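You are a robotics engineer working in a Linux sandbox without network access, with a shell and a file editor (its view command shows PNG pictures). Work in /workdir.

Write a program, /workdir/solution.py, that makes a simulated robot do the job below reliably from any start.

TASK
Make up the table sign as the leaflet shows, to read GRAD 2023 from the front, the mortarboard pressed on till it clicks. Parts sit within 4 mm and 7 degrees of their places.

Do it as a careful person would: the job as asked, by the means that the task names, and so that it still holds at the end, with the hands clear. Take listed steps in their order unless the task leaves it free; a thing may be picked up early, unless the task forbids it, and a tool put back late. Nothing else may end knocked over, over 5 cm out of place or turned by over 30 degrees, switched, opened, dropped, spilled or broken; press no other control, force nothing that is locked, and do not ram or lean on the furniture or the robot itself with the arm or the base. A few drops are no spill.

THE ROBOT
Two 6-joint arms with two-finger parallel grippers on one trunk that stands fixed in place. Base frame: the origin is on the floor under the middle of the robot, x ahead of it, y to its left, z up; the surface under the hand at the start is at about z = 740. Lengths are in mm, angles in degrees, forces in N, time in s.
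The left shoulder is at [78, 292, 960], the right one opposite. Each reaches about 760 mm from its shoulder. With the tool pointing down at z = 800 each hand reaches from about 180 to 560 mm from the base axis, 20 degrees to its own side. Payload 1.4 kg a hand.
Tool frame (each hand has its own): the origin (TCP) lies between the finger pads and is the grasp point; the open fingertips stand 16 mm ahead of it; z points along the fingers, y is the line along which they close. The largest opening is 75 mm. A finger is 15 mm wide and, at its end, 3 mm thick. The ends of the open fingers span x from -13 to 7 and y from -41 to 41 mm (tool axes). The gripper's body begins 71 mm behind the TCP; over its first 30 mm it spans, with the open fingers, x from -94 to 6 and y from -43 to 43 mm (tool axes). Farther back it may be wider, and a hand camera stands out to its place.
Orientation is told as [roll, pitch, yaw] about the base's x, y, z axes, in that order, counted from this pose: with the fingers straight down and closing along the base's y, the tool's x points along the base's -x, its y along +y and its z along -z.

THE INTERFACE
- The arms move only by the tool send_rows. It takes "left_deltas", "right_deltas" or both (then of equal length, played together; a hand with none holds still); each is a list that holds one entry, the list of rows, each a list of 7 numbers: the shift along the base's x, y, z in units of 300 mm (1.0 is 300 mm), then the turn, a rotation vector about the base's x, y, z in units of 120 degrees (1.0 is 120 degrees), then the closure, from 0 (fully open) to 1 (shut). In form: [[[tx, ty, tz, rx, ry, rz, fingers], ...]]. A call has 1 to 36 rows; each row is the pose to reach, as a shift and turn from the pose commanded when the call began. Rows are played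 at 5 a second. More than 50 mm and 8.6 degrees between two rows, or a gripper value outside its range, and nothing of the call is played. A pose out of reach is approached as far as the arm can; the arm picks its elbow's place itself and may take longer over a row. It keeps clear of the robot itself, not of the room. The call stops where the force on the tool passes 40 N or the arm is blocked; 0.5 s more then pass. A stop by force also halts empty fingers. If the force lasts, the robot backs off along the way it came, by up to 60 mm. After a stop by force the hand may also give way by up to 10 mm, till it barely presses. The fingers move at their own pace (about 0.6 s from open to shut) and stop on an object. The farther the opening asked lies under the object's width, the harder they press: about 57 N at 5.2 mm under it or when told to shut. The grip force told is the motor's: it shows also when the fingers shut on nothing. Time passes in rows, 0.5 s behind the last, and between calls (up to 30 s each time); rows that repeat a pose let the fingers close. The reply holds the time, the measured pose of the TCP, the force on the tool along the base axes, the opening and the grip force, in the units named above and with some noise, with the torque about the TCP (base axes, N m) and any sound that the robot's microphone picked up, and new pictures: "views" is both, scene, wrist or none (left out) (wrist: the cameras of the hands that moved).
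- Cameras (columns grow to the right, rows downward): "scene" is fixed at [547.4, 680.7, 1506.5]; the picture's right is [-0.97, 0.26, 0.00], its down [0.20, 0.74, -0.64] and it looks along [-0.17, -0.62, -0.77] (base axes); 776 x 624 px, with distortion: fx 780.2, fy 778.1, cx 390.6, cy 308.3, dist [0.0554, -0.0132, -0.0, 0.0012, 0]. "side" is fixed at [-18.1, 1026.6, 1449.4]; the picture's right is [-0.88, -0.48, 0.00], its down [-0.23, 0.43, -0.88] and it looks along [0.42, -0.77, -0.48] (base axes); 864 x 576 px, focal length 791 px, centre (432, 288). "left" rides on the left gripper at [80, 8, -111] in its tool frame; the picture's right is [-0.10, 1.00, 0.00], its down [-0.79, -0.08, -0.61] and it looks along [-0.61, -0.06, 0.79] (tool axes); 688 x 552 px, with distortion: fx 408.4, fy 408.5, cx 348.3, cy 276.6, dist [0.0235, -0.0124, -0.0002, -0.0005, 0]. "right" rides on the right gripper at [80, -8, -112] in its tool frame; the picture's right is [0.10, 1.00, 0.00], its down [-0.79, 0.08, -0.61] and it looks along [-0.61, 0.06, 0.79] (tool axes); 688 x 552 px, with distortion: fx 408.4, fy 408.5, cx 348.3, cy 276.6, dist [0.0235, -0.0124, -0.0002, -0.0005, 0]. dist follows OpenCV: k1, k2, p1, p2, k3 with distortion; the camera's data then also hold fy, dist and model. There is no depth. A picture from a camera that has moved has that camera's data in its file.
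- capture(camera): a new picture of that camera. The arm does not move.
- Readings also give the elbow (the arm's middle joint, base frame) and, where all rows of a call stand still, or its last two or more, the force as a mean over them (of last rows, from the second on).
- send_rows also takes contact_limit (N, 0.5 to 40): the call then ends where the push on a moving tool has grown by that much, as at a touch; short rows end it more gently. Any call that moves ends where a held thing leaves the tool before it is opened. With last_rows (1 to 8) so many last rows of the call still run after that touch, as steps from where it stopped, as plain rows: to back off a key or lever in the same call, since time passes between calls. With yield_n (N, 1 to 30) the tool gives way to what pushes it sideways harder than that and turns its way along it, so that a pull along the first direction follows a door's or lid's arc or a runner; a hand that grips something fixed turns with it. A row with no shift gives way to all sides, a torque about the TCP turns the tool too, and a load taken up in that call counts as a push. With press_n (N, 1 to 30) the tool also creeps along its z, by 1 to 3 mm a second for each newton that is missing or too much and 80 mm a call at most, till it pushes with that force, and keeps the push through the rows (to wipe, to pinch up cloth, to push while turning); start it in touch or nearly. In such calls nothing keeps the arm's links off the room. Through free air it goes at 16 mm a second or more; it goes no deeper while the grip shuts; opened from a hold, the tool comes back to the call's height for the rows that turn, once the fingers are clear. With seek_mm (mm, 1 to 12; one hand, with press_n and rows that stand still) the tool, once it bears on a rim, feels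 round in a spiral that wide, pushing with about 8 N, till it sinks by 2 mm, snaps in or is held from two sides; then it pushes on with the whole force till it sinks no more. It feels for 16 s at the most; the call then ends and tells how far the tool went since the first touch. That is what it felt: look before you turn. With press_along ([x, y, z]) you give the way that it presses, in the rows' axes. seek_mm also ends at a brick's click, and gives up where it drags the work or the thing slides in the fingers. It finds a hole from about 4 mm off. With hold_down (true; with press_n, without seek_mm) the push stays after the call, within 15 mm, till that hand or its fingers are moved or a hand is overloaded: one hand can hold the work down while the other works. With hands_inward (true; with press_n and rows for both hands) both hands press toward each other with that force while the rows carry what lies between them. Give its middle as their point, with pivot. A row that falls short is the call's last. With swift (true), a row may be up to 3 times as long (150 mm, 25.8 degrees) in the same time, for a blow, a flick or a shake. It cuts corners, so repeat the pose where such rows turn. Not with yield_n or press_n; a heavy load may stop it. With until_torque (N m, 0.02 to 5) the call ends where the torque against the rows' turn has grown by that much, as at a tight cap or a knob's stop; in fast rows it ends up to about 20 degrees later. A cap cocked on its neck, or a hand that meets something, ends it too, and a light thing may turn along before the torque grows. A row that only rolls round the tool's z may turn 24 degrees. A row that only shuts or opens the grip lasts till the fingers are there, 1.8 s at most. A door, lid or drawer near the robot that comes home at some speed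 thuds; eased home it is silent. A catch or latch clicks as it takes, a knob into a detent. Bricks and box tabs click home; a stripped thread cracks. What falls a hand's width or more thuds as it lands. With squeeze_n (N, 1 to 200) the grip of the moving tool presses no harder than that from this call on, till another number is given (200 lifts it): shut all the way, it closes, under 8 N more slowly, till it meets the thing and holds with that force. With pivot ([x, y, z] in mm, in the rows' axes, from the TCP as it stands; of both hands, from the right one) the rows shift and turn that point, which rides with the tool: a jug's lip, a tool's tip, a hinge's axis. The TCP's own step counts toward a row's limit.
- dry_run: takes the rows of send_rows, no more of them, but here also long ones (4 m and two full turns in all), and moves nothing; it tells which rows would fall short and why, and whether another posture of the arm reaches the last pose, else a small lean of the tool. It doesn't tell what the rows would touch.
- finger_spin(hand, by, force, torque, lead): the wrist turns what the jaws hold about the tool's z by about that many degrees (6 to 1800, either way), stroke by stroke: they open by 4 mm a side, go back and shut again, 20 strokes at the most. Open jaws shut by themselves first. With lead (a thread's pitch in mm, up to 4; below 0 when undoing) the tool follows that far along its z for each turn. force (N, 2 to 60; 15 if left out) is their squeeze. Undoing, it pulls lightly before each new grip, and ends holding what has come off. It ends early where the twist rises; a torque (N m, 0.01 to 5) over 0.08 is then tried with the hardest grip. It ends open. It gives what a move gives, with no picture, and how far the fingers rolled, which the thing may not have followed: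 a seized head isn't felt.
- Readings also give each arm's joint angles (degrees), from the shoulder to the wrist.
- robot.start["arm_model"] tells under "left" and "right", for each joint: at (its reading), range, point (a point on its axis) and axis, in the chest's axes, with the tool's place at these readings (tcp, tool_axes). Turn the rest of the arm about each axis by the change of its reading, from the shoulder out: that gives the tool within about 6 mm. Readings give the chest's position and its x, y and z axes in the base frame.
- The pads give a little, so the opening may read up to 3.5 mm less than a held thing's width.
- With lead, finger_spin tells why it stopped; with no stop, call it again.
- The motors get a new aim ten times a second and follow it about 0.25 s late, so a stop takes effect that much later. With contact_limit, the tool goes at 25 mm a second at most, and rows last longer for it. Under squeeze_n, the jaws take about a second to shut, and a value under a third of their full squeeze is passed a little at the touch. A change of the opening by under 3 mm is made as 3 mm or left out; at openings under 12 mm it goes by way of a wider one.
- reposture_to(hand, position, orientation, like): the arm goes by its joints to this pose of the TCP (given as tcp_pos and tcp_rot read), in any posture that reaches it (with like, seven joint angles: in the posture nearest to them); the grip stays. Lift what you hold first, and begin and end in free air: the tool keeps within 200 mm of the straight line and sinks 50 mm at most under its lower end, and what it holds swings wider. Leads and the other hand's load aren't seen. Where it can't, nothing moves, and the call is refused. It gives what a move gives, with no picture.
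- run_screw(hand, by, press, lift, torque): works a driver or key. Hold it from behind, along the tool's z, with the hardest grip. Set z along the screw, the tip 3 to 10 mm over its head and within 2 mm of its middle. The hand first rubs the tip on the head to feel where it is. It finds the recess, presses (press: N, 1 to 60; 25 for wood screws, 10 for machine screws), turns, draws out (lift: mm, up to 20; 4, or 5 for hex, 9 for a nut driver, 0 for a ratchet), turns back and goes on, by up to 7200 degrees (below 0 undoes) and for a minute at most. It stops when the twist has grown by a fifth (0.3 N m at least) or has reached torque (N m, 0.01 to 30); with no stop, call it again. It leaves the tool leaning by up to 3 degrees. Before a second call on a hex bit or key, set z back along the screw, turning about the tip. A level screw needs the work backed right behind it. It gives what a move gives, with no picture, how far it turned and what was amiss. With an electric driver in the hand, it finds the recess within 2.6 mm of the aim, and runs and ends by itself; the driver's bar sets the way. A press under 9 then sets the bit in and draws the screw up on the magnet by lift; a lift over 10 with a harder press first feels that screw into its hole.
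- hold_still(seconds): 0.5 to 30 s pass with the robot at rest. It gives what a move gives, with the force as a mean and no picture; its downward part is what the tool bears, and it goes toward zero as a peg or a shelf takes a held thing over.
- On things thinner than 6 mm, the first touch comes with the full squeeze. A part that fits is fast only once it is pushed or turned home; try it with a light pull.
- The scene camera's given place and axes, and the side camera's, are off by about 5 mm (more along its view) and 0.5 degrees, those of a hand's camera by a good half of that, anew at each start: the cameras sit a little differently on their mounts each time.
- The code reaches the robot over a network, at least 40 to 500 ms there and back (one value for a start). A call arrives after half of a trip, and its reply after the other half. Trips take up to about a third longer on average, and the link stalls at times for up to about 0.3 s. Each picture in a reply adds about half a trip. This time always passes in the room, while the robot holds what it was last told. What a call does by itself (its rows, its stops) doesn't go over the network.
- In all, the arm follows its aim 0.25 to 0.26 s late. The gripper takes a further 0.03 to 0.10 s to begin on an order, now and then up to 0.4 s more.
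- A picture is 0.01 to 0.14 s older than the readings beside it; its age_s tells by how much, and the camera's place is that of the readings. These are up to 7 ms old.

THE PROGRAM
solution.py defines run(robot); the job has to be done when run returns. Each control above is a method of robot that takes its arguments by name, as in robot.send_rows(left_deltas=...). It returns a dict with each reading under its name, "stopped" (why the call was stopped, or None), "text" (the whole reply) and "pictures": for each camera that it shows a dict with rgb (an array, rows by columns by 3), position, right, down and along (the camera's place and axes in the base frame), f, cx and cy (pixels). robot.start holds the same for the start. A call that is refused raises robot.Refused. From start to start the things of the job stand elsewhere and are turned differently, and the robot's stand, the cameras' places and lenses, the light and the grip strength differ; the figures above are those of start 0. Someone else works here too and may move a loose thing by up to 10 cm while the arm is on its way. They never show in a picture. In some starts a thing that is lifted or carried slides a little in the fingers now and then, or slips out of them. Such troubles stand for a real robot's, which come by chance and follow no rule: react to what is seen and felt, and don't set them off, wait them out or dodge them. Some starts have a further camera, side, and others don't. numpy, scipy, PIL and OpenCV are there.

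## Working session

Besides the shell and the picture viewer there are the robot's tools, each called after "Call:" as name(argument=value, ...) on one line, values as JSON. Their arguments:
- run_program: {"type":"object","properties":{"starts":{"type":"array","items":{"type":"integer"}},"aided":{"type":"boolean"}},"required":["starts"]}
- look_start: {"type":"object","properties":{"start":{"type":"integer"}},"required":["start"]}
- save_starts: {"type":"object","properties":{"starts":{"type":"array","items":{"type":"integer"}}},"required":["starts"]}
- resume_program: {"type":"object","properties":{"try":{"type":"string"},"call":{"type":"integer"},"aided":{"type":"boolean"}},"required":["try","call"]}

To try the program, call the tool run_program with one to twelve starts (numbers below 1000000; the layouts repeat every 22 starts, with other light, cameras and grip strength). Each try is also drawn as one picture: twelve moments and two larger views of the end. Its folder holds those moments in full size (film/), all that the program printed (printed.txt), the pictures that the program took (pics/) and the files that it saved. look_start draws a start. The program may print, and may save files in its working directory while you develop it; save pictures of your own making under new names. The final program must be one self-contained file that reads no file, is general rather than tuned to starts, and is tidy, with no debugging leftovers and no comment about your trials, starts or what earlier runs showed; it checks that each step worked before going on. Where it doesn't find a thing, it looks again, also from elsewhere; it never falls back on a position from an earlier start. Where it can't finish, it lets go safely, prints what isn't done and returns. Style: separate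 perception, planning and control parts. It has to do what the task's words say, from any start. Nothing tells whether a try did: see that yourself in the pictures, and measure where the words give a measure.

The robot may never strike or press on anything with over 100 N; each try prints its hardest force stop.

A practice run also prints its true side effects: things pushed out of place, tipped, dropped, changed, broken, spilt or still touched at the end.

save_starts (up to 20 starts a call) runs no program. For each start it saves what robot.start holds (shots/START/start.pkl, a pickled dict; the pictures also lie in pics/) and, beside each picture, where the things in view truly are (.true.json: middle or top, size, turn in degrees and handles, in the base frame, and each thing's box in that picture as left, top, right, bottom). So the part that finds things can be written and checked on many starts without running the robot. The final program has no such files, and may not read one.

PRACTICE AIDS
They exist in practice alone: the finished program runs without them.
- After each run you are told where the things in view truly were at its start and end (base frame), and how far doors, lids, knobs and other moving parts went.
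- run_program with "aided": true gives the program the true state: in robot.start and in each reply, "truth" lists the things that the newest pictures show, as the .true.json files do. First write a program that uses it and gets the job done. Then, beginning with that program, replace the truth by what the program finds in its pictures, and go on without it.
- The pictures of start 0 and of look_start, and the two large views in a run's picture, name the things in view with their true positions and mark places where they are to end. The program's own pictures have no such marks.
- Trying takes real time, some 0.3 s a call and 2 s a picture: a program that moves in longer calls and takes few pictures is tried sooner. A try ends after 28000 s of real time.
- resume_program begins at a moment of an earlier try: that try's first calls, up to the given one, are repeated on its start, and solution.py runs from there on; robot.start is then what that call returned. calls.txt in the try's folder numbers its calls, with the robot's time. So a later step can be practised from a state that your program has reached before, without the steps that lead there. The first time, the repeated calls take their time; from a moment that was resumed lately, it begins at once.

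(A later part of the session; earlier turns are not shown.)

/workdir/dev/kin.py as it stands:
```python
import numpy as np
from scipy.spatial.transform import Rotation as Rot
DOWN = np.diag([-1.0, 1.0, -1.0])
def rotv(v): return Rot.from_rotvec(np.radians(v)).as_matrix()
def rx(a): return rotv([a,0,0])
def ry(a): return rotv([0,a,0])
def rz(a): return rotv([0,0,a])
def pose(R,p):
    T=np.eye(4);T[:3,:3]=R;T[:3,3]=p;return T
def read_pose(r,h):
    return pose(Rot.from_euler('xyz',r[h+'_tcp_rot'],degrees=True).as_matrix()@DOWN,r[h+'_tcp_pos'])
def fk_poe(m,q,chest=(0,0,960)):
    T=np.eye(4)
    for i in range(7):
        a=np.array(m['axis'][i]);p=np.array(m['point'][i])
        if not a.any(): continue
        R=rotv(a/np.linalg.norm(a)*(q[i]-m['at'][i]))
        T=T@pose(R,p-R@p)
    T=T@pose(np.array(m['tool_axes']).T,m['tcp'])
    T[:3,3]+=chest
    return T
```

```bash
cd /workdir; cat >> dev/kin.py <<'E'
LIM=np.array([[-148,173],[-88,118],[2,175],[-88,88],[2,178],[-118,118]],float)
L1,L2,L3=264.0,np.hypot(245,60),74.0
BEND=np.degrees(np.arctan2(60,245))
WT=np.array([44.0,0,166.3])
def side(h): return 1.0 if h=='left' else -1.0
def fk(h,q):
    s=side(h)
    R=rz(-s*q[0]);p=np.array([60,300*s,960.])+R@[20,0,0]
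    R1=R@ry(q[1]);p=p+R1@[0,0,L1]
    R2=R@ry(q[1]+q[2]-90);p=p+R2@[245,0,60]
    R3=R@ry(q[1]+q[2]+q[3]-180);p=p+R3@[0,0,-L3]
    R4=R3@rx(s*(q[4]-90))@rz(s*q[5])@DOWN
    return pose(R4,p+R4@WT)
def ik_all(h,T):
    s=side(h);R=T[:3,:3];W=T[:3,3]-R@WT-[60,300*s,960]
    az=np.degrees(np.arctan2(W[1],W[0]));r=np.hypot(W[0],W[1])-20
    M=rz(-az)@R@DOWN
    a,b,c=Rot.from_matrix(M).as_euler('YXZ',degrees=True)
    x=r+L3*np.sin(np.radians(a));z=W[2]+L3*np.cos(np.radians(a))
    d=np.hypot(x,z)
    cs=(d*d-L1*L1-L2*L2)/(2*L1*L2)
    if abs(cs)>1: return None
    e=np.degrees(np.arccos(cs))
    q1=np.degrees(np.arctan2(x,z)-np.arctan2(L2*np.sin(np.radians(e)),L1+L2*cs))
    q2=e+BEND
    return np.array([-s*az,q1,q2,a+180-q1-q2,90+s*b,s*c])
def ik(h,T,margin=0):
    q=ik_all(h,T)
    if q is None or (q<LIM[:,0]+margin).any() or (q>LIM[:,1]-margin).any(): return None
    return q
E
cat > dev/t2.py <<'E'
import pickle,sys
sys.path.insert(0,'dev')
from kin import *
np.set_printoptions(precision=2,suppress=True)
st=pickle.load(open(f'shots/1/start.pkl','rb'))
rng=np.random.default_rng(0)
for h in ('left','right'):
  for k in range(3):
    q=rng.uniform([-40,0,30,-80,10,-110],[40,80,150,80,170,110])
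    T=fk(h,q);T2=fk_poe(st['arm_model'][h],np.insert(q,2,0))
    print(abs(T-T2).max(),q,ik_all(h,T))
E
python3 dev/t2.py
cat > dev/explore.py <<'E'
import pickle
def q_of(r,h): return np.delete(np.array(r[h+'_joint angles']),2)
class Ex:
    def __init__(s,robot): s.robot=robot;s.r=robot.start;s.n=0;s.g={'left':0,'right':0};s.log=[]
    def go(s,h,T,g=None,views='none',step=1.0,**kw):
        if g is not None: s.g[h]=g
        T0=read_pose(s.r,h);q0=q_of(s.r,h);q1=ik(h,T)
        if q1 is None: print('unreachable',ik_all(h,T));return
        n=max(1,int(np.ceil(abs(q1-q0).max()/(5*step))))
        while True:
            Ts=[T0]+[fk(h,q0+(q1-q0)*(i+1)/n) for i in range(n)]
            ok=all(np.linalg.norm(a[:3,3]-b[:3,3])<45*step and np.degrees(Rot.from_matrix(b[:3,:3]@a[:3,:3].T).magnitude())<8 for a,b in zip(Ts,Ts[1:]))
            if ok:break
            n+=1
        for k in range(0,n,34):
            base=Ts[k];rows=[]
            for t in Ts[k+1:k+35]:
                rows.append(list((t[:3,3]-base[:3,3])/300)+list(np.degrees(Rot.from_matrix(t[:3,:3]@base[:3,:3].T).as_rotvec())/120)+[s.g[h]])
            rows.append(rows[-1])
            s.r=s.robot.send_rows(**{h+'_deltas':[[[float(x) for x in r] for r in rows]]},views=views,**kw)
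        T1=read_pose(s.r,h)
        print(h,'err',(T1[:3,3]-T[:3,3]).round(1),np.degrees(Rot.from_matrix(T1[:3,:3]@T[:3,:3].T).as_rotvec()).round(1),'q',q_of(s.r,h),'F',s.r[h+'_force'],s.r['stopped'],s.r['clock'])
    def snap(s,c):
        r=s.robot.capture(camera=c);s.log.append((c,dict(s.r,pictures=None),r));return r
    def save(s): pickle.dump(s.log,open('log.pkl','wb'))
def tool(p,yaw=0,pitch=0,roll=0): return pose(rz(yaw)@ry(-pitch)@rx(roll)@DOWN,p)
def run(robot):
    e=Ex(robot)
    e.go('left',tool([560,130,960],-10,50));r=e.snap('left');print(r.keys(),r['text'])
    e.go('left',tool([600,130,900],0,55));e.snap('left')
    e.go('left',tool([600,0,900],0,55));e.snap('left')
    e.go('left',tool([660,130,990],0,60));e.snap('left')
    e.go('left',tool([660,0,990],0,60));e.snap('left')
    e.go('left',tool([480,60,900],0,0));e.snap('left')
    e.go('left',tool([420,90,870],0,0));e.snap('left')
    e.go('left',tool([560,20,870],-20,25));e.snap('left')
    e.go('left',tool([620,230,830],0,25));e.snap('left')
    e.go('left',tool([640,310,830],0,25));e.snap('left')
    e.go('left',tool([500,230,800],0,10));e.snap('left')
    e.go('left',tool([470,310,800],0,10));e.snap('left')
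    e.go('left',tool([300,400,950],0,0))
    e.go('right',tool([400,-300,800],0,0));e.snap('right')
    e.go('right',tool([680,-337,830],0,40));e.snap('right')
    e.go('right',tool([600,-223,820],0,25));e.snap('right')
    e.go('right',tool([540,-100,820],0,25));e.snap('right')
    e.go('right',tool([500,-60,900],0,15))
    e.go('right',tool([500,0,860],75,25));e.snap('right')
    e.go('right',tool([460,20,860],75,35));e.snap('right')
    e.go('right',tool([560,-10,850],75,35));e.snap('right')
    e.save()
E
cat dev/kin.py dev/explore.py > solution.py
```

```text
0.05884763445669705 [ 10.96  21.58  34.92 -77.36 140.12  90.81] [ 10.96  21.58  34.92 282.64 140.12  90.81]
0.0599169383839353 [   8.53   58.36   95.23   69.61  140.54 -109.4 ] [   8.53   58.36   95.23   69.61  140.54 -109.4 ]
0.07757409410032778 [ 28.59   2.69 117.56 -51.9  148.11   9.12] [ 28.59   2.69 117.56 -51.9  148.11   9.12]
0.0862683433855409 [-16.02  33.81  33.4  -60.11 117.3   32.38] [-16.02  33.81  33.4  -60.11 117.3   32.38]
0.050042801526160474 [  9.23  30.69 149.67  76.93 119.69  33.1 ] [  9.23  30.69 149.67  76.93 119.69  33.1 ]
0.03860404316969834 [ 15.08  31.11  46.21  35.44  94.06 -41.75] [ 15.08  31.11  46.21  35.44  94.06 -41.75]
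```

Call:
run_program(starts=[0], aided=true)

```text
start 0: the program ran to its end; ended at 49 s after 38 calls; force stops 0; side effects: none; picture: runs/004_start0/film.png
truly, at the start (base frame, mm): sign plinth middle [482.0, 68.0, 779.0], turned -13.0 degrees; g-shaped letter middle [671.0, -337.0, 748.0], turned -71.0 degrees; r-shaped letter middle [591.0, 206.0, 748.0], turned -89.0 degrees; a-shaped letter middle [563.0, -223.0, 748.0], turned -84.0 degrees; d-shaped letter middle [630.0, 311.0, 748.0], turned -104.0 degrees; two-shaped numeral middle [575.0, -154.0, 748.0], turned -87.0 degrees; zero-shaped numeral middle [441.0, 313.0, 748.0], turned -62.0 degrees; two-shaped numeral middle [471.0, 231.0, 748.0], turned -109.0 degrees; three-shaped numeral middle [358.0, -300.0, 748.0], turned -63.0 degrees; mortarboard middle [516.0, -76.0, 751.0], turned 167.0 degrees
truly, at the end (base frame, mm): sign plinth middle [482.0, 68.0, 779.0], turned -13.0 degrees; g-shaped letter middle [671.0, -337.0, 748.0], turned -71.0 degrees; r-shaped letter middle [591.0, 206.0, 748.0], turned -89.0 degrees; a-shaped letter middle [563.0, -223.0, 748.0], turned -84.0 degrees; d-shaped letter middle [630.0, 311.0, 748.0], turned -104.0 degrees; two-shaped numeral middle [575.0, -154.0, 748.0], turned -87.0 degrees; zero-shaped numeral middle [441.0, 313.0, 748.0], turned -62.0 degrees; two-shaped numeral middle [471.0, 231.0, 748.0], turned -109.0 degrees; three-shaped numeral middle [358.0, -300.0, 748.0], turned -63.0 degrees; mortarboard middle [516.0, -76.0, 751.0], turned 167.0 degrees; leaflet middle [776.0, -48.0, 873.0], turned -90.0 degrees
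left err [-1.5 -2.4  5.3] [-0.5 -0.  -0.1] q [21.  23.6 91.3 15.5 98.   7.3] F [-0.4, 0.7, 1.9] None 3.8
dict_keys(['stopped', 'text', 'taken', 'truth', 'pictures']) taken
left err [1.6 3.  0.3] [ 0.3 -0.  -0.3] q [ 21.2  34.9  92.3  -0.3 107.2  12.2] F [-2.8, 1.2, 1.3] None 5.7
left err [-0.1 -0.8  0.3] [-0.1 -0.3 -0.1] q [ 35.1  49.3  66.7  14.2 118.1  21.8] F [-5.6, 3.9, 0.7] None 8.1
left err [  0.    0.3 -16. ] [0.3 1.2 1. ] q [ 19.7  42.1  65.8  15.  107.8  10.8] F [1.4, 0.1, -0.3] None 9.9
unreachable None
unreachable None
left err [ 3.5  0.7 13.7] [-0.7 -1.8 -0.2] q [27.3 42.8 67.4 67.9 90.2 27. ] F [0.4, 0.7, 1.4] None 13.7
left err [-2.5 -0.8  1.4] [-0.3  0.5  0.7] q [29.8 67.6 25.4 62.8 93.9  9.7] F [-2.9, 1.5, 0.2] None 16.5
left err [ -6.3   1.7 -18. ] [ 0.4  2.3 -0.4] q [ 7.4 63.2 47.  47.2 93.   6.3] F [-1.1, 0.8, -0.5] None 18.8
left err [ 5.5 -0.3 17.3] [ 0.5 -2.3  0.3] q [-0.8 67.  32.6 53.1 90.2 -0.7] F [-9.5, -1.0, -1.2] None 20.5
left err [-2.3  0.  -9.1] [-0.3  1.4 -0.4] q [ 8.6 48.8 78.  44.6 91.   8.1] F [3.4, -0.4, 0.5] None 23.5
left err [ 0.1 -1.5 -0.1] [0.1 0.  0.5] q [-1.1 39.8 91.9 38.2 90.  -0.6] F [3.5, 0.2, -0.9] None 25.2
left err [4.8 0.3 3.3] [ 0.2 -1.1 -0.2] q [-19.2   6.6 103.5  68.8  89.9 -19.4] F [2.5, 0.8, -0.1] None 27.7
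right err [ 3.2 -0.2  4.7] [ 0.  -0.9  0.2] q [  0.   34.3 101.1  43.7  90.   -0.2] F [-0.5, 0.3, 0.7] None 30.1
right err [-5.1  0.3 -0.1] [ 0.2  0.9 -0.3] q [-3.9 60.9 52.9 27.1 87.6 -2.7] F [-5.5, 0.8, 0.2] None 33.3
right err [  2.2   0.7 -10.4] [0.1 0.1 0.3] q [ 8.6 57.  59.9 38.4 93.3  7.5] F [4.0, 0.4, -0.2] None 35.1
right err [-3.8 -1.2 -1.7] [-0.3  1.   0.4] q [23.9 49.9 70.8 37.2 99.6 21.7] F [0.6, -0.2, -0.7] None 37.0
right err [ 4.1 -1.7 10.1] [ 0.2 -1.7 -0.4] q [28.5 52.8 43.2 69.2 97.9 27.9] F [-7.3, -4.5, -2.9] None 39.5
right err [1.4 1.1 4.3] [-0.4 -0.4 -0.5] q [ 32.3  54.3  51.7  54.7  74.1 -39.6] F [4.5, 2.0, 1.6] None 43.3
right err [ -1.4  -1.8 -14.1] [-1.1  1.   0.1] q [ 34.4  41.8  80.9  30.8  68.4 -35.4] F [3.8, 2.8, 0.2] None 45.6
right err [-0.1  3.3 12.6] [ 0.9 -1.1 -0.1] q [ 25.9  60.7  43.   50.2  64.1 -43.2] F [-5.5, -1.3, 0.6] None 48.2
```

```bash
cd /workdir; sed -i 's/return np.array(\[-s\*az,q1,q2,a+180-q1-q2,90+s\*b,s\*c\])/return np.array([-s*az,q1,q2,(a+360-q1-q2)%360-180,90+s*b,s*c])/' dev/kin.py; ls runs/004_start0 runs/004_start0/pics; head -5 runs/004_start0/calls.txt; cat > dev/mont.py <<'E'
import sys,cv2,numpy as np
def mont(ims,out,cols=3,scale=1.0,rot=False):
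    ims=[cv2.imread(f) if isinstance(f,str) else f for f in ims]
    if rot: ims=[i[::-1,::-1] for i in ims]
    h=max(i.shape[0] for i in ims);w=max(i.shape[1] for i in ims)
    ims=[np.pad(i,((0,h-i.shape[0]),(0,w-i.shape[1]),(0,0))) for i in ims]
    while len(ims)%cols: ims.append(np.zeros_like(ims[0]))
    m=np.vstack([np.hstack(ims[i:i+cols]) for i in range(0,len(ims),cols)])
    if scale!=1: m=cv2.resize(m,None,fx=scale,fy=scale,interpolation=cv2.INTER_AREA if scale<1 else cv2.INTER_CUBIC)
    cv2.imwrite(out,m)
if __name__=='__main__':
    mont(sys.argv[5:],sys.argv[1],int(sys.argv[2]),float(sys.argv[3]),sys.argv[4]=='r')
E
cd runs/004_start0/pics; python3 /workdir/dev/mont.py /workdir/dev/m.png 2 1.3 r $(ls *_left.png | sed -n 2,5p)
```

```text
runs/004_start0:
calls.txt
film
film.png
log.pkl
pics
printed.txt
solution.py

runs/004_start0/pics:
000_left.json
000_left.png
000_right.json
000_right.png
000_scene.json
000_scene.png
000_side.json
000_side.png
002_left.json
002_left.png
005_left.json
005_left.png
007_left.json
007_left.png
009_left.json
009_left.png
010_left.json
010_left.png
011_left.json
011_left.png
014_left.json
014_left.png
016_left.json
016_left.png
019_left.json
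019_left.png
021_left.json
021_left.png
023_left.json
023_left.png
026_left.json
026_left.png
029_right.json
029_right.png
032_right.json
032_right.png
034_right.json
034_right.png
037_right.json
037_right.png
041_right.json
041_right.png
043_right.json
043_right.png
045_right.json
045_right.png
1 3.8 s send_rows
2 4.0 s capture
3 5.7 s send_rows
4 5.8 s capture
5 8.1 s send_rows
```

View /workdir/dev/m.png

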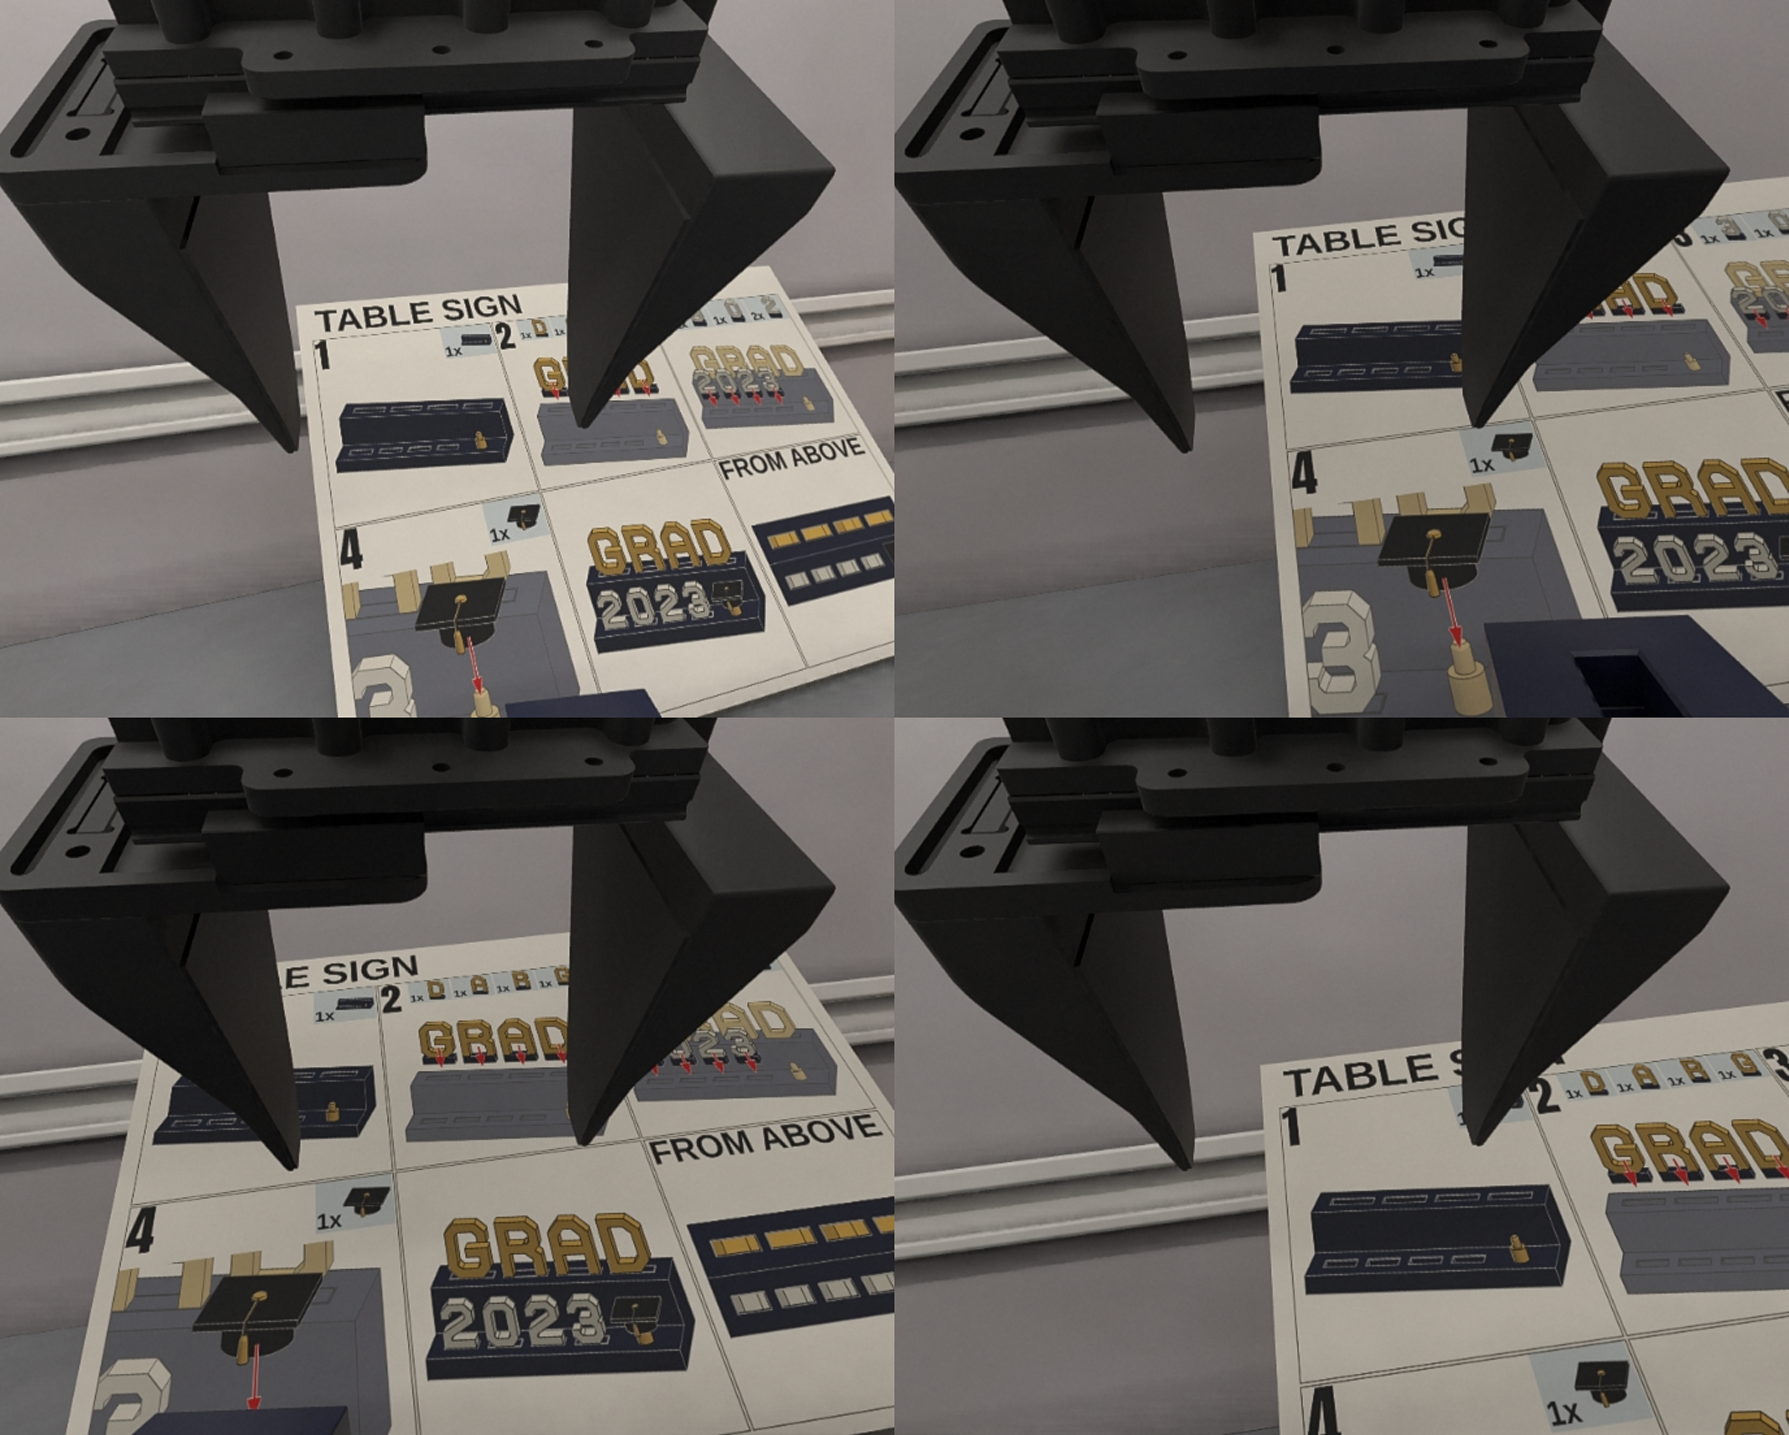

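```bash
cd /workdir/runs/004_start0/pics; python3 /workdir/dev/mont.py /workdir/dev/m.png 3 1.0 r 011_left.png 014_left.png 016_left.png 019_left.png 021_left.png 023_left.png 026_left.png 029_right.png 032_right.png;  python3 /workdir/dev/mont.py /workdir/dev/m2.png 3 1.0 r 034_right.png 037_right.png 041_right.png 043_right.png 045_right.png
```

```text
(no output)
```

View /workdir/dev/m.png

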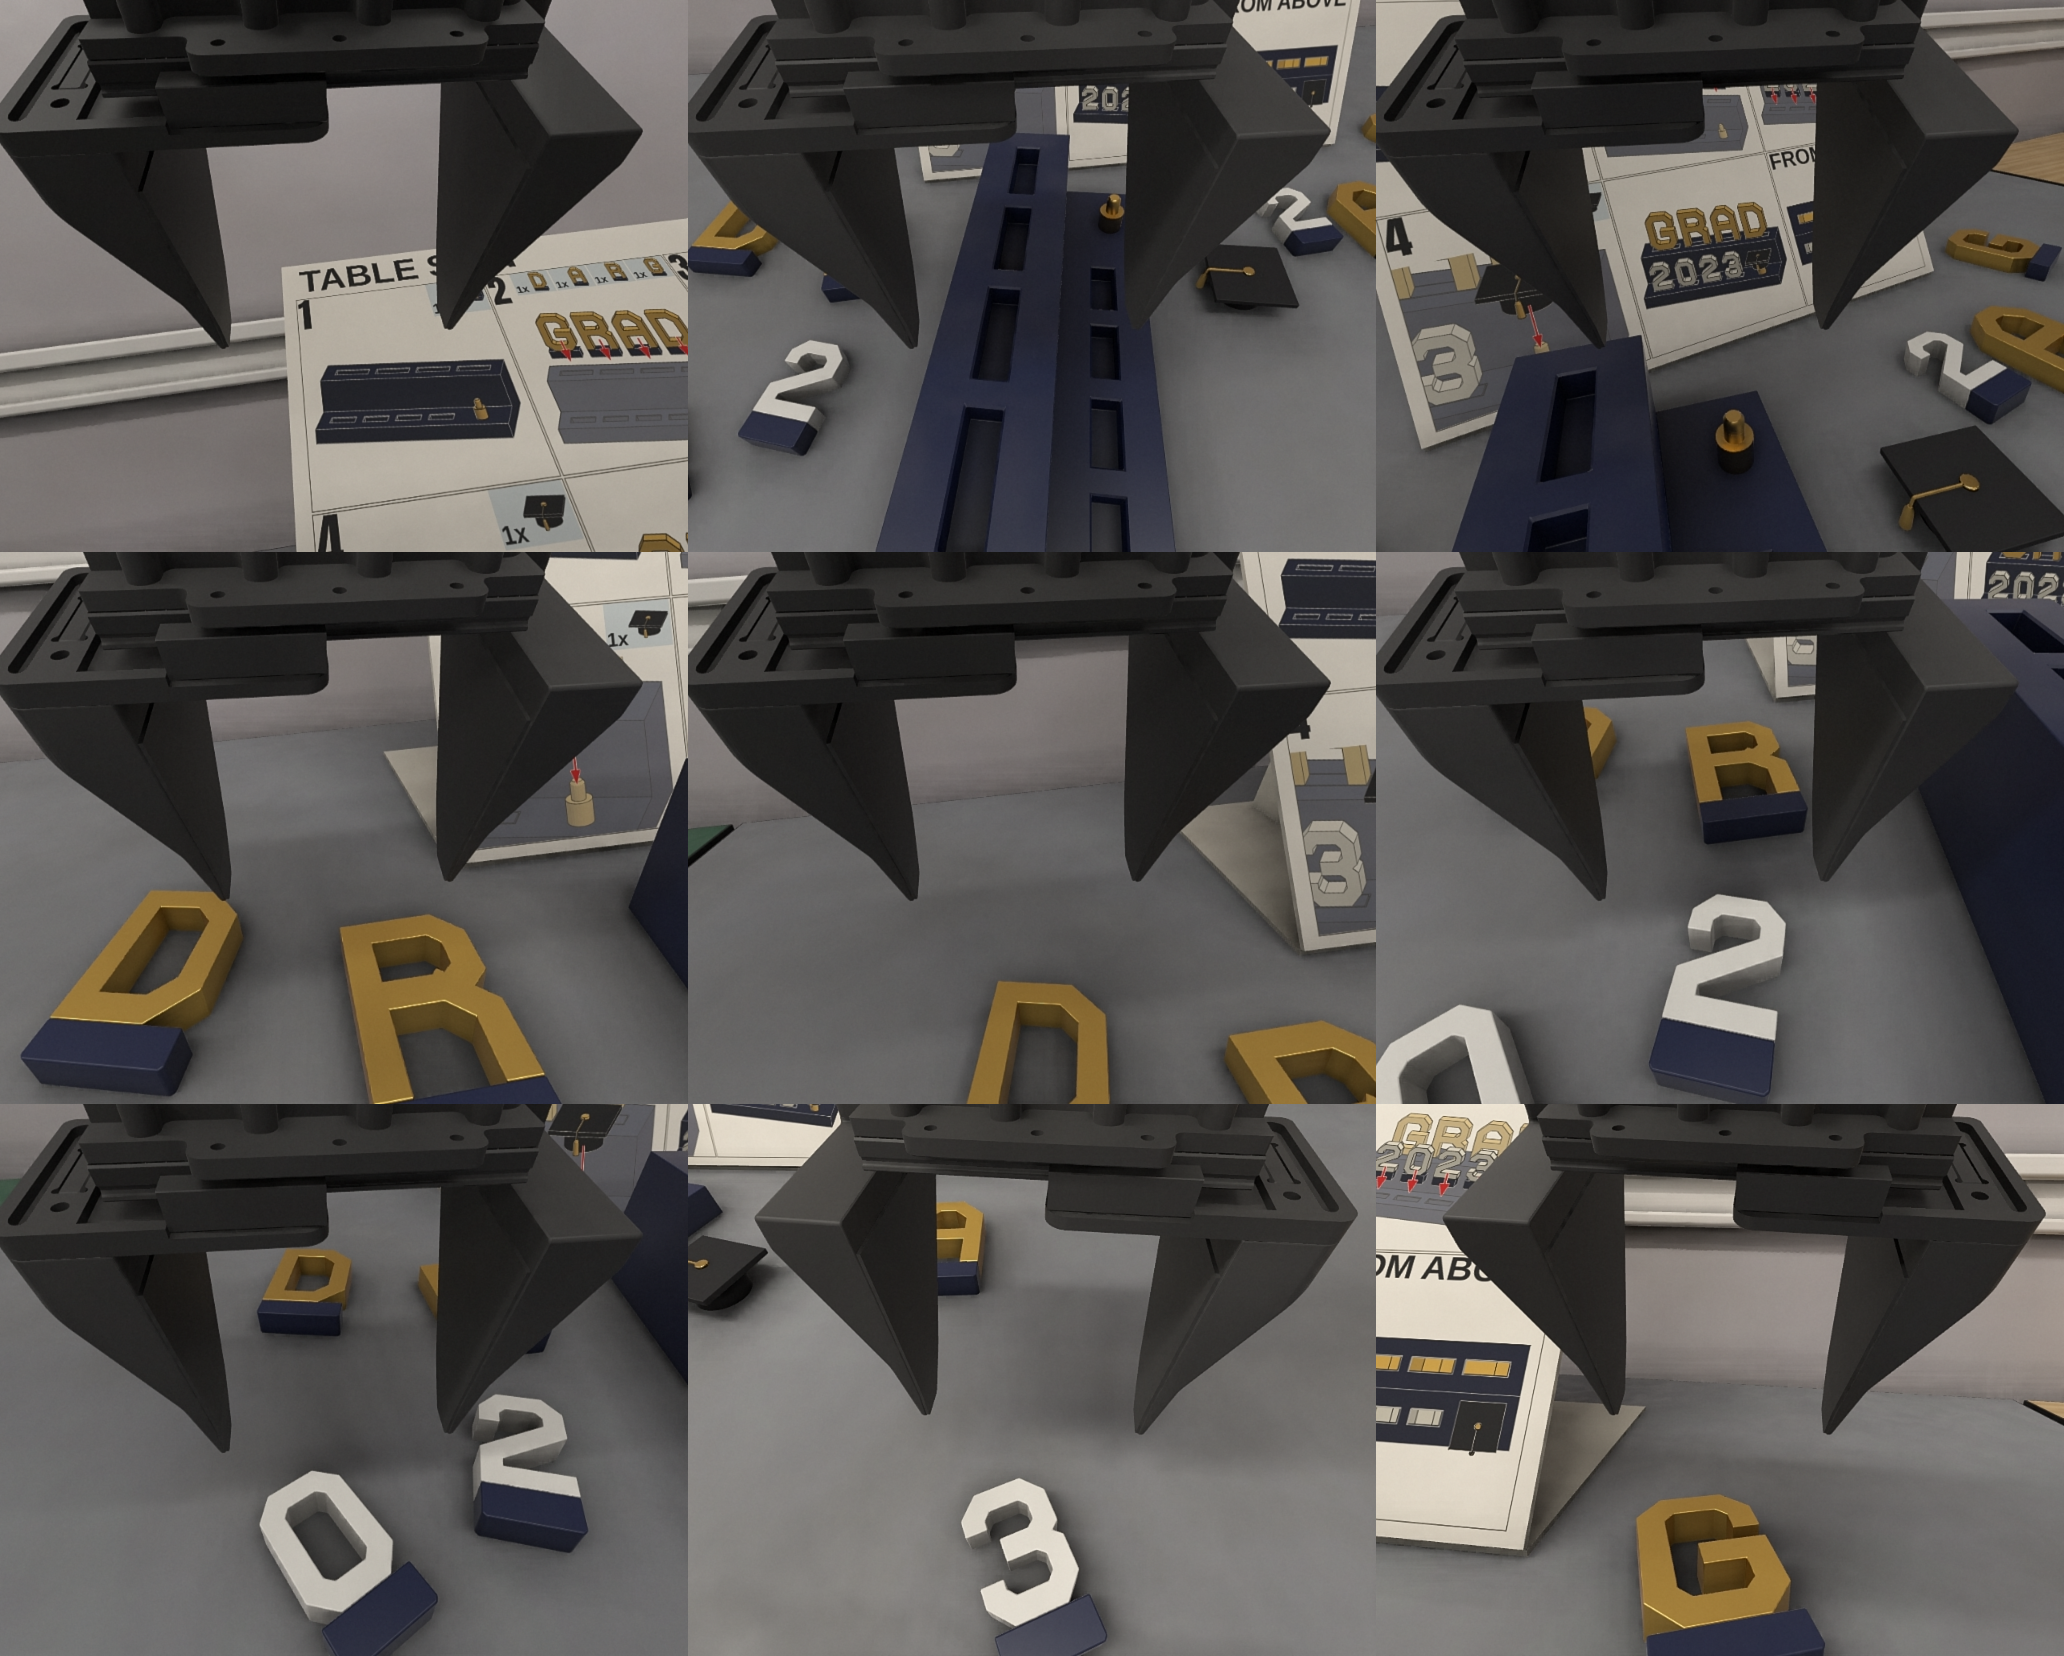

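View /workdir/dev/m2.png

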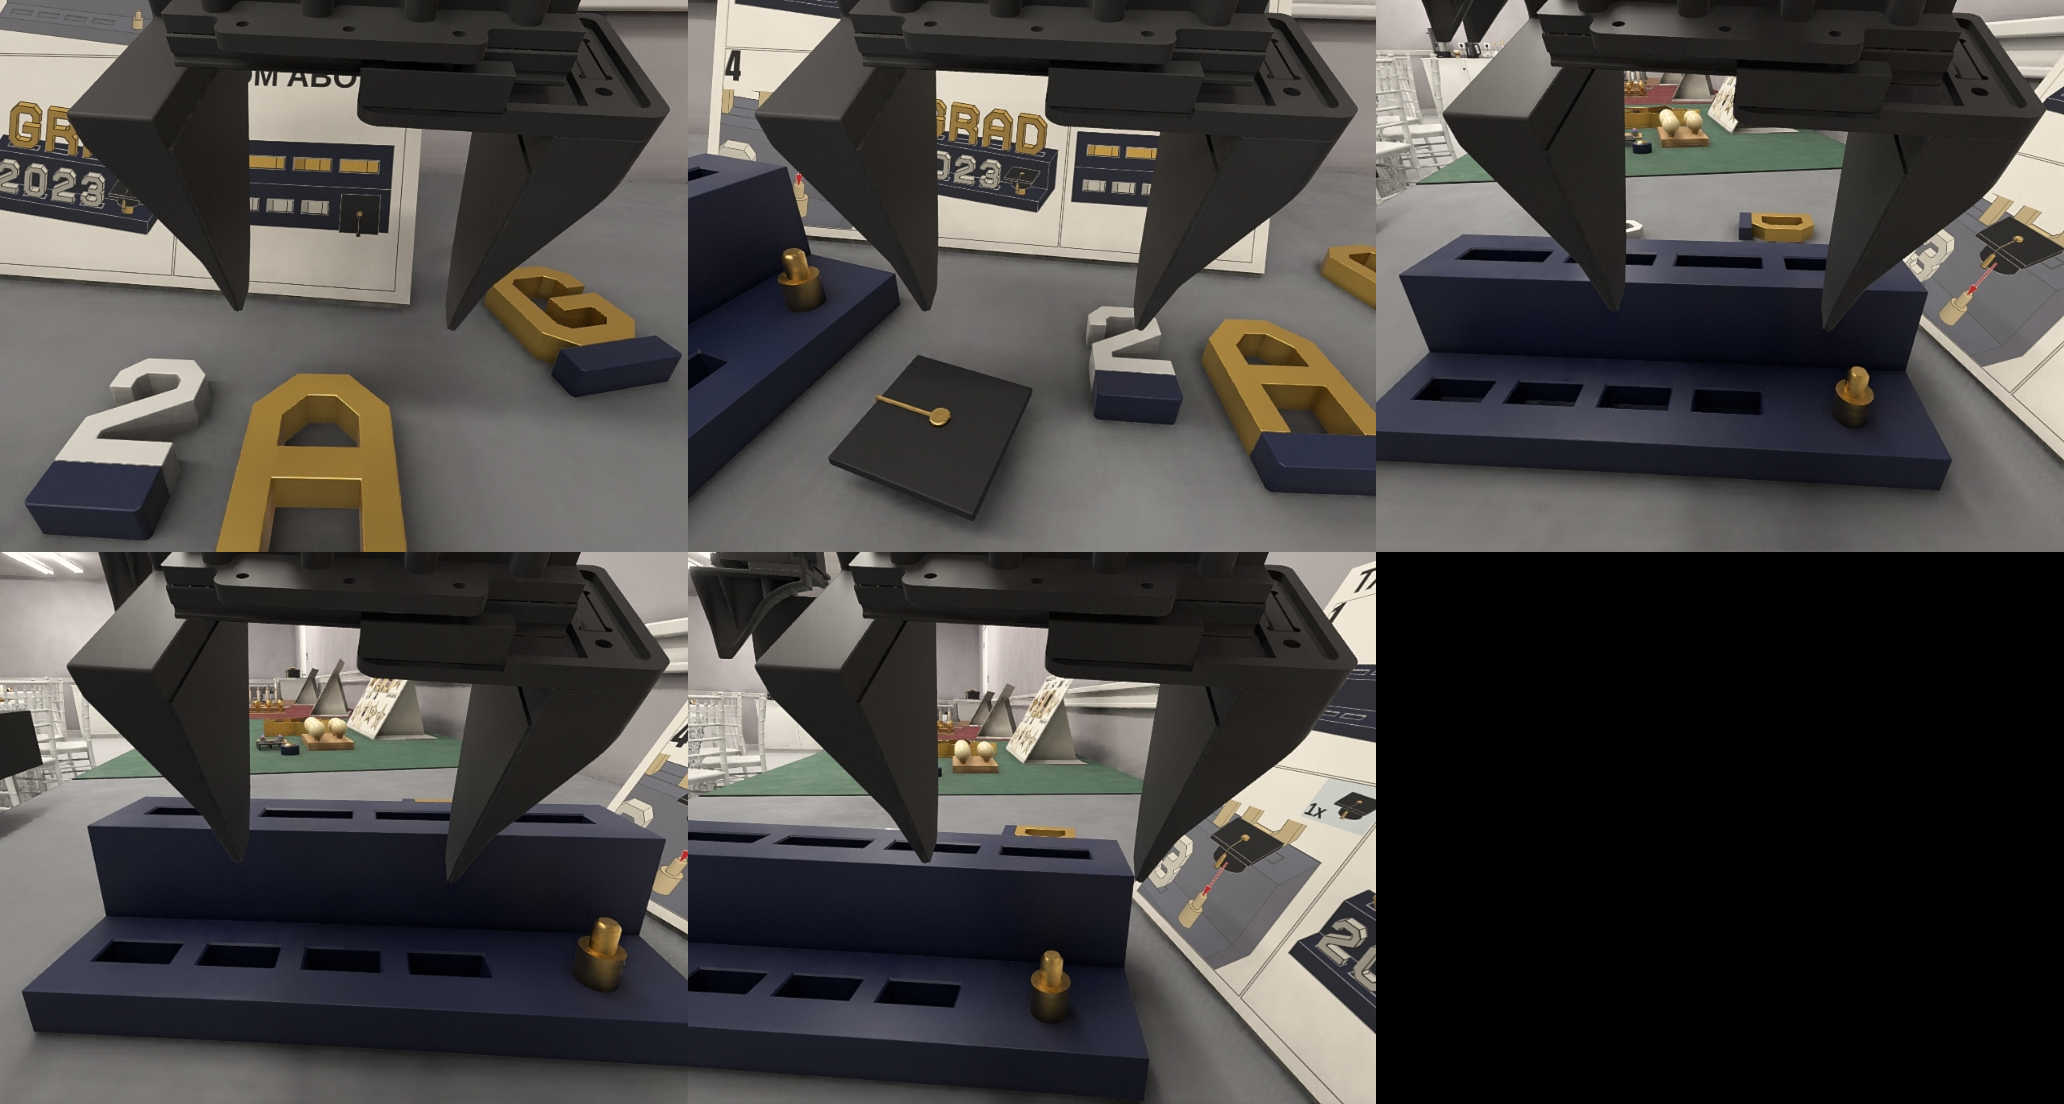

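```bash
cd /workdir/runs/004_start0/pics; python3 - <<'E'
import cv2,numpy as np,sys
sys.path.insert(0,'/workdir/dev')
from mont import mont
def crop(f,x,y,w=200,h=160,s=3):
    im=cv2.imread(f)[::-1,::-1][y:y+h,x:x+w]
    im=(255*(im/255.)**0.6).astype(np.uint8)
    return cv2.resize(im,None,fx=s,fy=s,interpolation=cv2.INTER_CUBIC)
mont([crop('016_left.png',120,350),crop('007_left.png',440,392),crop('016_left.png',270,350),crop('019_left.png',10,392),crop('016_left.png',488,392),crop('029_right.png',260,392)],'/workdir/dev/m.png',3)
E
```

```text
(no output)
```

View /workdir/dev/m.png

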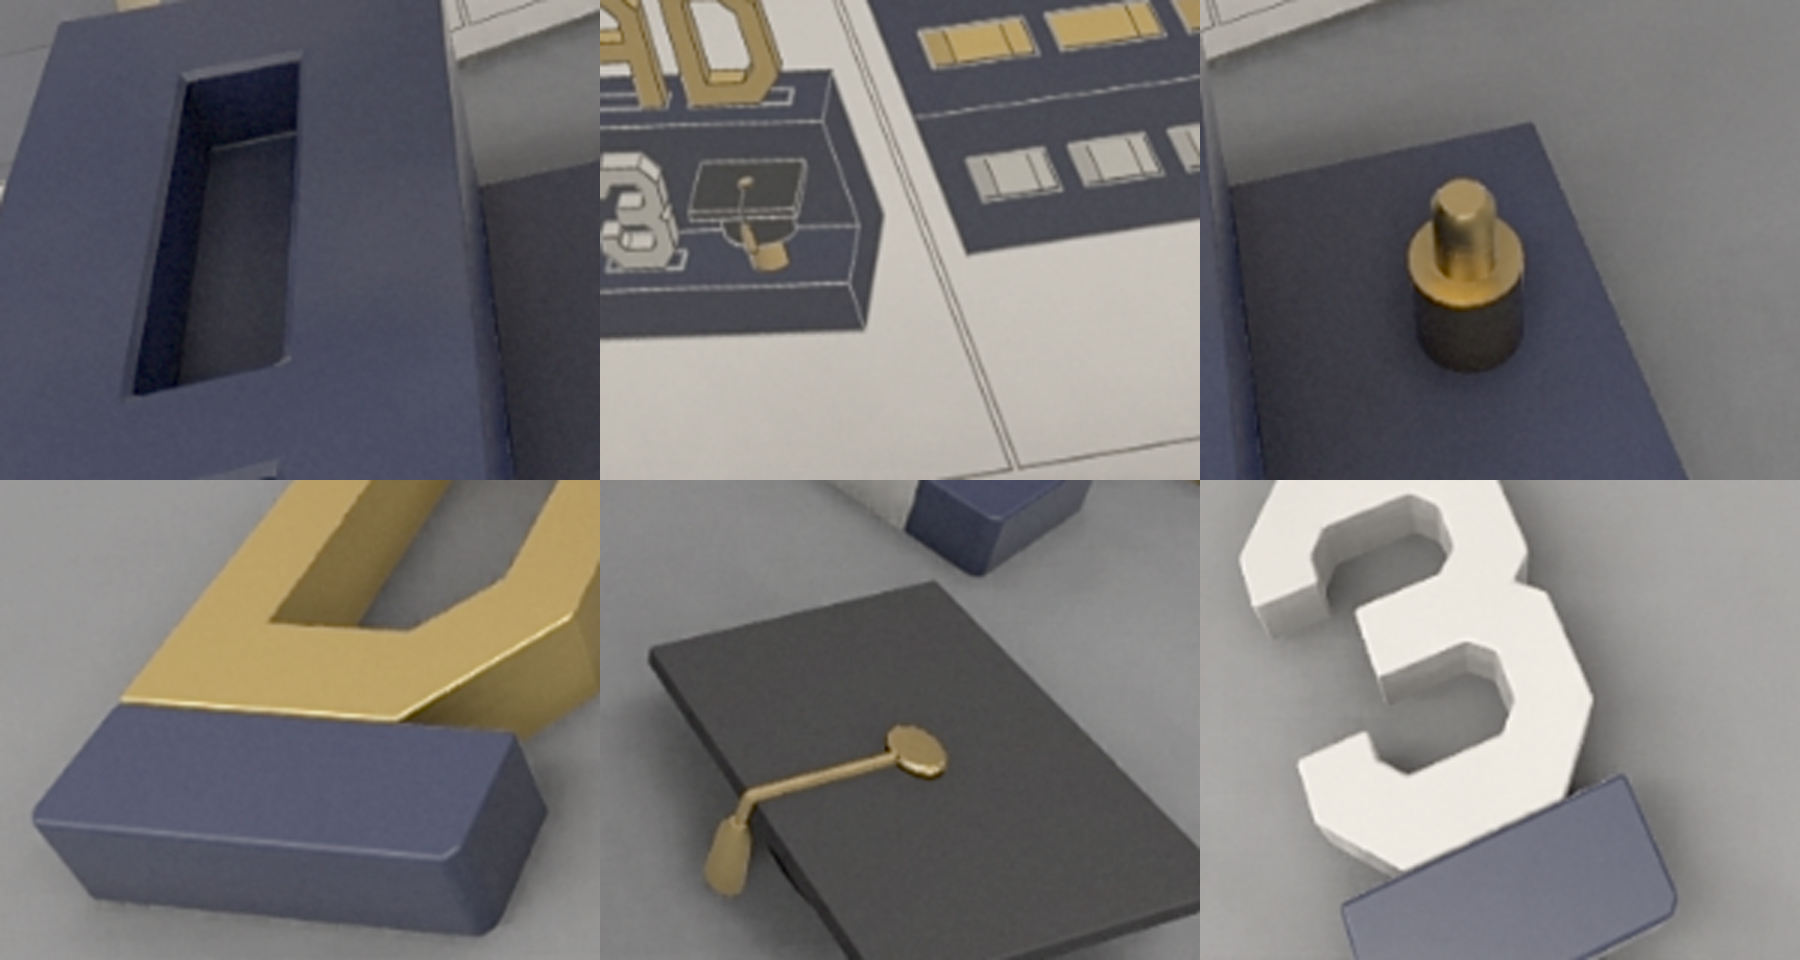

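```bash
cd /workdir; python3 - <<'E'
s=open('dev/explore.py').read()
s=s[:s.index('def run(robot):')]
open('dev/exlib.py','w').write(s)
E
cat > dev/explore.py <<'E'
def run(robot):
    e=Ex(robot)
    def look(h,p,hgt=60,pitch=0,yaw=0,dx=30):
        for pt in (pitch,pitch+10,pitch+20,pitch+30):
            T=tool([0,0,0],yaw,pt)
            T[:3,3]=np.array([p[0],p[1],756])-T[:3,:3]@np.array([dx,0,hgt])
            if ik(h,T,3) is not None and ik(h,T)[2]>25: break
        e.go(h,T);e.snap(h)
    for p in ((591,206),(630,311),(441,313),(471,231)):
        look('left',p,70,0,0,25);look('left',p,55,0,-30,15)
    e.go('left',tool([300,400,950],0,0))
    for p in ((358,-300),(671,-337),(563,-223),(575,-154),(516,-76)):
        look('right',p,70,0,0,25);look('right',p,55,0,30,15)
    e.go('right',tool([450,-150,930],0,0))
    e.go('right',tool([490,-20,850],60,10));e.snap('right')
    e.go('right',tool([560,-10,850],50,20));e.snap('right')
    e.go('right',tool([450,-150,950],0,0))
    # gripper views
    e.go('right',tool([380,-110,1010],90,50))
    for yaw,g in ((0,0),(0,0.79),(-90,0.79),(-90,0),(-45,0)):
        e.go('left',tool([360 if yaw==0 else 400,100,1000],yaw,0),g=g);e.snap('right');e.snap('left')
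    e.go('left',tool([400,100,1000],-30,0),g=0.4);e.snap('left')
    e.go('left',tool([400,100,1000],-30,0),g=1);e.snap('left')
    e.go('right',tool([300,-350,1000],0,0))
    c=np.array([482,68,0])+rz(-13)@[0,30,0]
    e.go('left',tool([c[0],c[1],870],-13,0),g=0)
    e.go('left',tool([c[0],c[1],860],-13,0),g=0);e.snap('left')
    e.save()
E
cat dev/kin.py dev/exlib.py dev/explore.py > solution.py
```

```text
(no output)
```

Call:
run_program(starts=[0], aided=true)

```text
start 0: the program ran to its end; ended at 69 s after 58 calls; force stops 0; side effects: none; picture: runs/005_start0/film.png
truly, at the start (base frame, mm): sign plinth middle [482.0, 68.0, 779.0], turned -13.0 degrees; g-shaped letter middle [671.0, -337.0, 748.0], turned -71.0 degrees; r-shaped letter middle [591.0, 206.0, 748.0], turned -89.0 degrees; a-shaped letter middle [563.0, -223.0, 748.0], turned -84.0 degrees; d-shaped letter middle [630.0, 311.0, 748.0], turned -104.0 degrees; two-shaped numeral middle [575.0, -154.0, 748.0], turned -87.0 degrees; zero-shaped numeral middle [441.0, 313.0, 748.0], turned -62.0 degrees; two-shaped numeral middle [471.0, 231.0, 748.0], turned -109.0 degrees; three-shaped numeral middle [358.0, -300.0, 748.0], turned -63.0 degrees; mortarboard middle [516.0, -76.0, 751.0], turned 167.0 degrees
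truly, at the end (base frame, mm): sign plinth middle [477.0, 122.0, 779.0], turned -10.0 degrees; g-shaped letter middle [671.0, -337.0, 748.0], turned -71.0 degrees; r-shaped letter middle [591.0, 206.0, 748.0], turned -89.0 degrees; a-shaped letter middle [563.0, -223.0, 748.0], turned -84.0 degrees; d-shaped letter middle [630.0, 311.0, 748.0], turned -104.0 degrees; two-shaped numeral middle [575.0, -154.0, 748.0], turned -87.0 degrees; zero-shaped numeral middle [441.0, 313.0, 748.0], turned -62.0 degrees; two-shaped numeral middle [471.0, 231.0, 748.0], turned -109.0 degrees; three-shaped numeral middle [358.0, -300.0, 748.0], turned -63.0 degrees; mortarboard middle [516.0, -76.0, 751.0], turned 167.0 degrees
] F [-4.6, 0.7, -0.3] None 17.0
left err [9.9 4.2 2.8] [ 0.9 -1.8  1.3] q [ 11.6  53.   65.5  60.   91.3 -17.1] F [4.2, 0.1, 3.2] None 19.2
left err [-7.8 -4.4 -6.3] [-0.7  1.5 -1.2] q [-19.1   6.4 106.3  68.8  89.8 -20.2] F [1.4, 0.2, -0.2] None 22.3
right err [ 2.1 -1.1  3.6] [ 0.  -0.8  0.2] q [ -0.2  28.3 104.4  46.5  90.   -0.3] F [0.2, -0.7, 0.8] None 24.8
right err [-3.3  0.6 -4.7] [-0.3  0.9 -0.7] q [  5.   28.5 110.7  41.8  90.2 -24.3] F [1.0, 0.2, -0.1] None 26.9
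right err [2.1 1.  6.5] [-0.7 -0.7  0.4] q [-3.6 67.3 35.8 46.2 88.5 -3.8] F [-6.5, -0.1, 0.5] None 30.9
unreachable None
right err [ -3.4  -1.3 -12.5] [0.3 1.4 0.2] q [ 8.7 51.4 67.3 42.8 92.4  8.2] F [3.0, 0.5, 0.7] None 33.6
right err [ 3.4 -0.8 11.8] [ 0.4 -1.4 -0.7] q [  9.3  65.4  38.6  65.2  86.5 -19.8] F [-7.5, -1.3, 0.1] None 35.9
right err [ -4.   -0.3 -13.5] [0.4 1.9 0.5] q [16.1 60.1 51.1 51.3 94.4 14.9] F [-1.3, -0.2, -0.2] None 38.5
right err [-0.4  1.6  0.9] [ 0.  -0.1 -0.4] q [ 15.5  57.5  56.9  46.   85.2 -13.3] F [-1.3, -0.3, -1.5] None 40.8
right err [ 4.  -0.6 11.4] [ 0.5 -1.6  0.6] q [24.7 69.4 27.1 72.8 94.3 23.7] F [-5.0, -3.1, -1.1] None 43.5
right err [ -2.3  -2.2 -10.3] [-1.3  0.7 -0.8] q [26.4 68.3 38.  65.  90.4 -2.8] F [5.9, 3.0, -0.6] None 45.9
right err [2.9 3.1 3. ] [ 0.1 -0.7  0.9] q [19.5 45.9 51.  82.4 90.1 18.5] F [4.1, 1.4, 1.1] None 48.0
right err [ 0.6 -0.9  8.4] [ 0.3 -0.5 -0.8] q [ 33.7  67.1  27.5  75.8  85.7 -25.3] F [-2.4, -2.0, -0.2] None 50.7
unreachable None
right err [-0.9  3.1 -9.4] [0.9 0.6 0.9] q [19.1 46.5 48.5 85.4 88.9 18.2] F [5.0, 1.1, 1.2] None 53.8
right err [-0.2 -1.7  2.8] [-0.4  0.8 -0.6] q [ 15.7   8.4  94.7  59.4  42.8 -65.6] F [2.2, 0.5, 0.8] None 58.0
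left err [-2.5 -1.2  1.6] [-0.8 -0.2 -0.5] q [30.3 28.7 63.5 87.2 89.4 29.8] F [-2.3, 3.1, -1.2] None 61.1
left err [-0.3 -0.4 -0.6] [-0.2 -0.1  0.2] q [30.2 29.5 62.9 87.5 89.9 30.4] F [-3.0, 1.7, -1.4] None 62.5
unreachable [ 35.66500154  36.02050196  52.38947516  91.59002288  90.
 -54.33499846]
unreachable [ 35.66500154  36.02050196  52.38947516  91.59002288  90.
 -54.33499846]
unreachable [ 31.91283819  43.21189147  40.15713491  96.63097363  90.
 -13.08716181]
unreachable [30.41882746 43.80180207 39.11308139 97.08511654 90.          0.41882746]
unreachable [30.41882746 43.80180207 39.11308139 97.08511654 90.          0.41882746]
right err [ 2.3 -0.2  0.9] [ 0.  -0.6  1.2] q [ -9.9   3.6  96.1  79.7  89.8 -11. ] F [1.5, 0.2, 0.3] None 68.3
unreachable None
unreachable None
```

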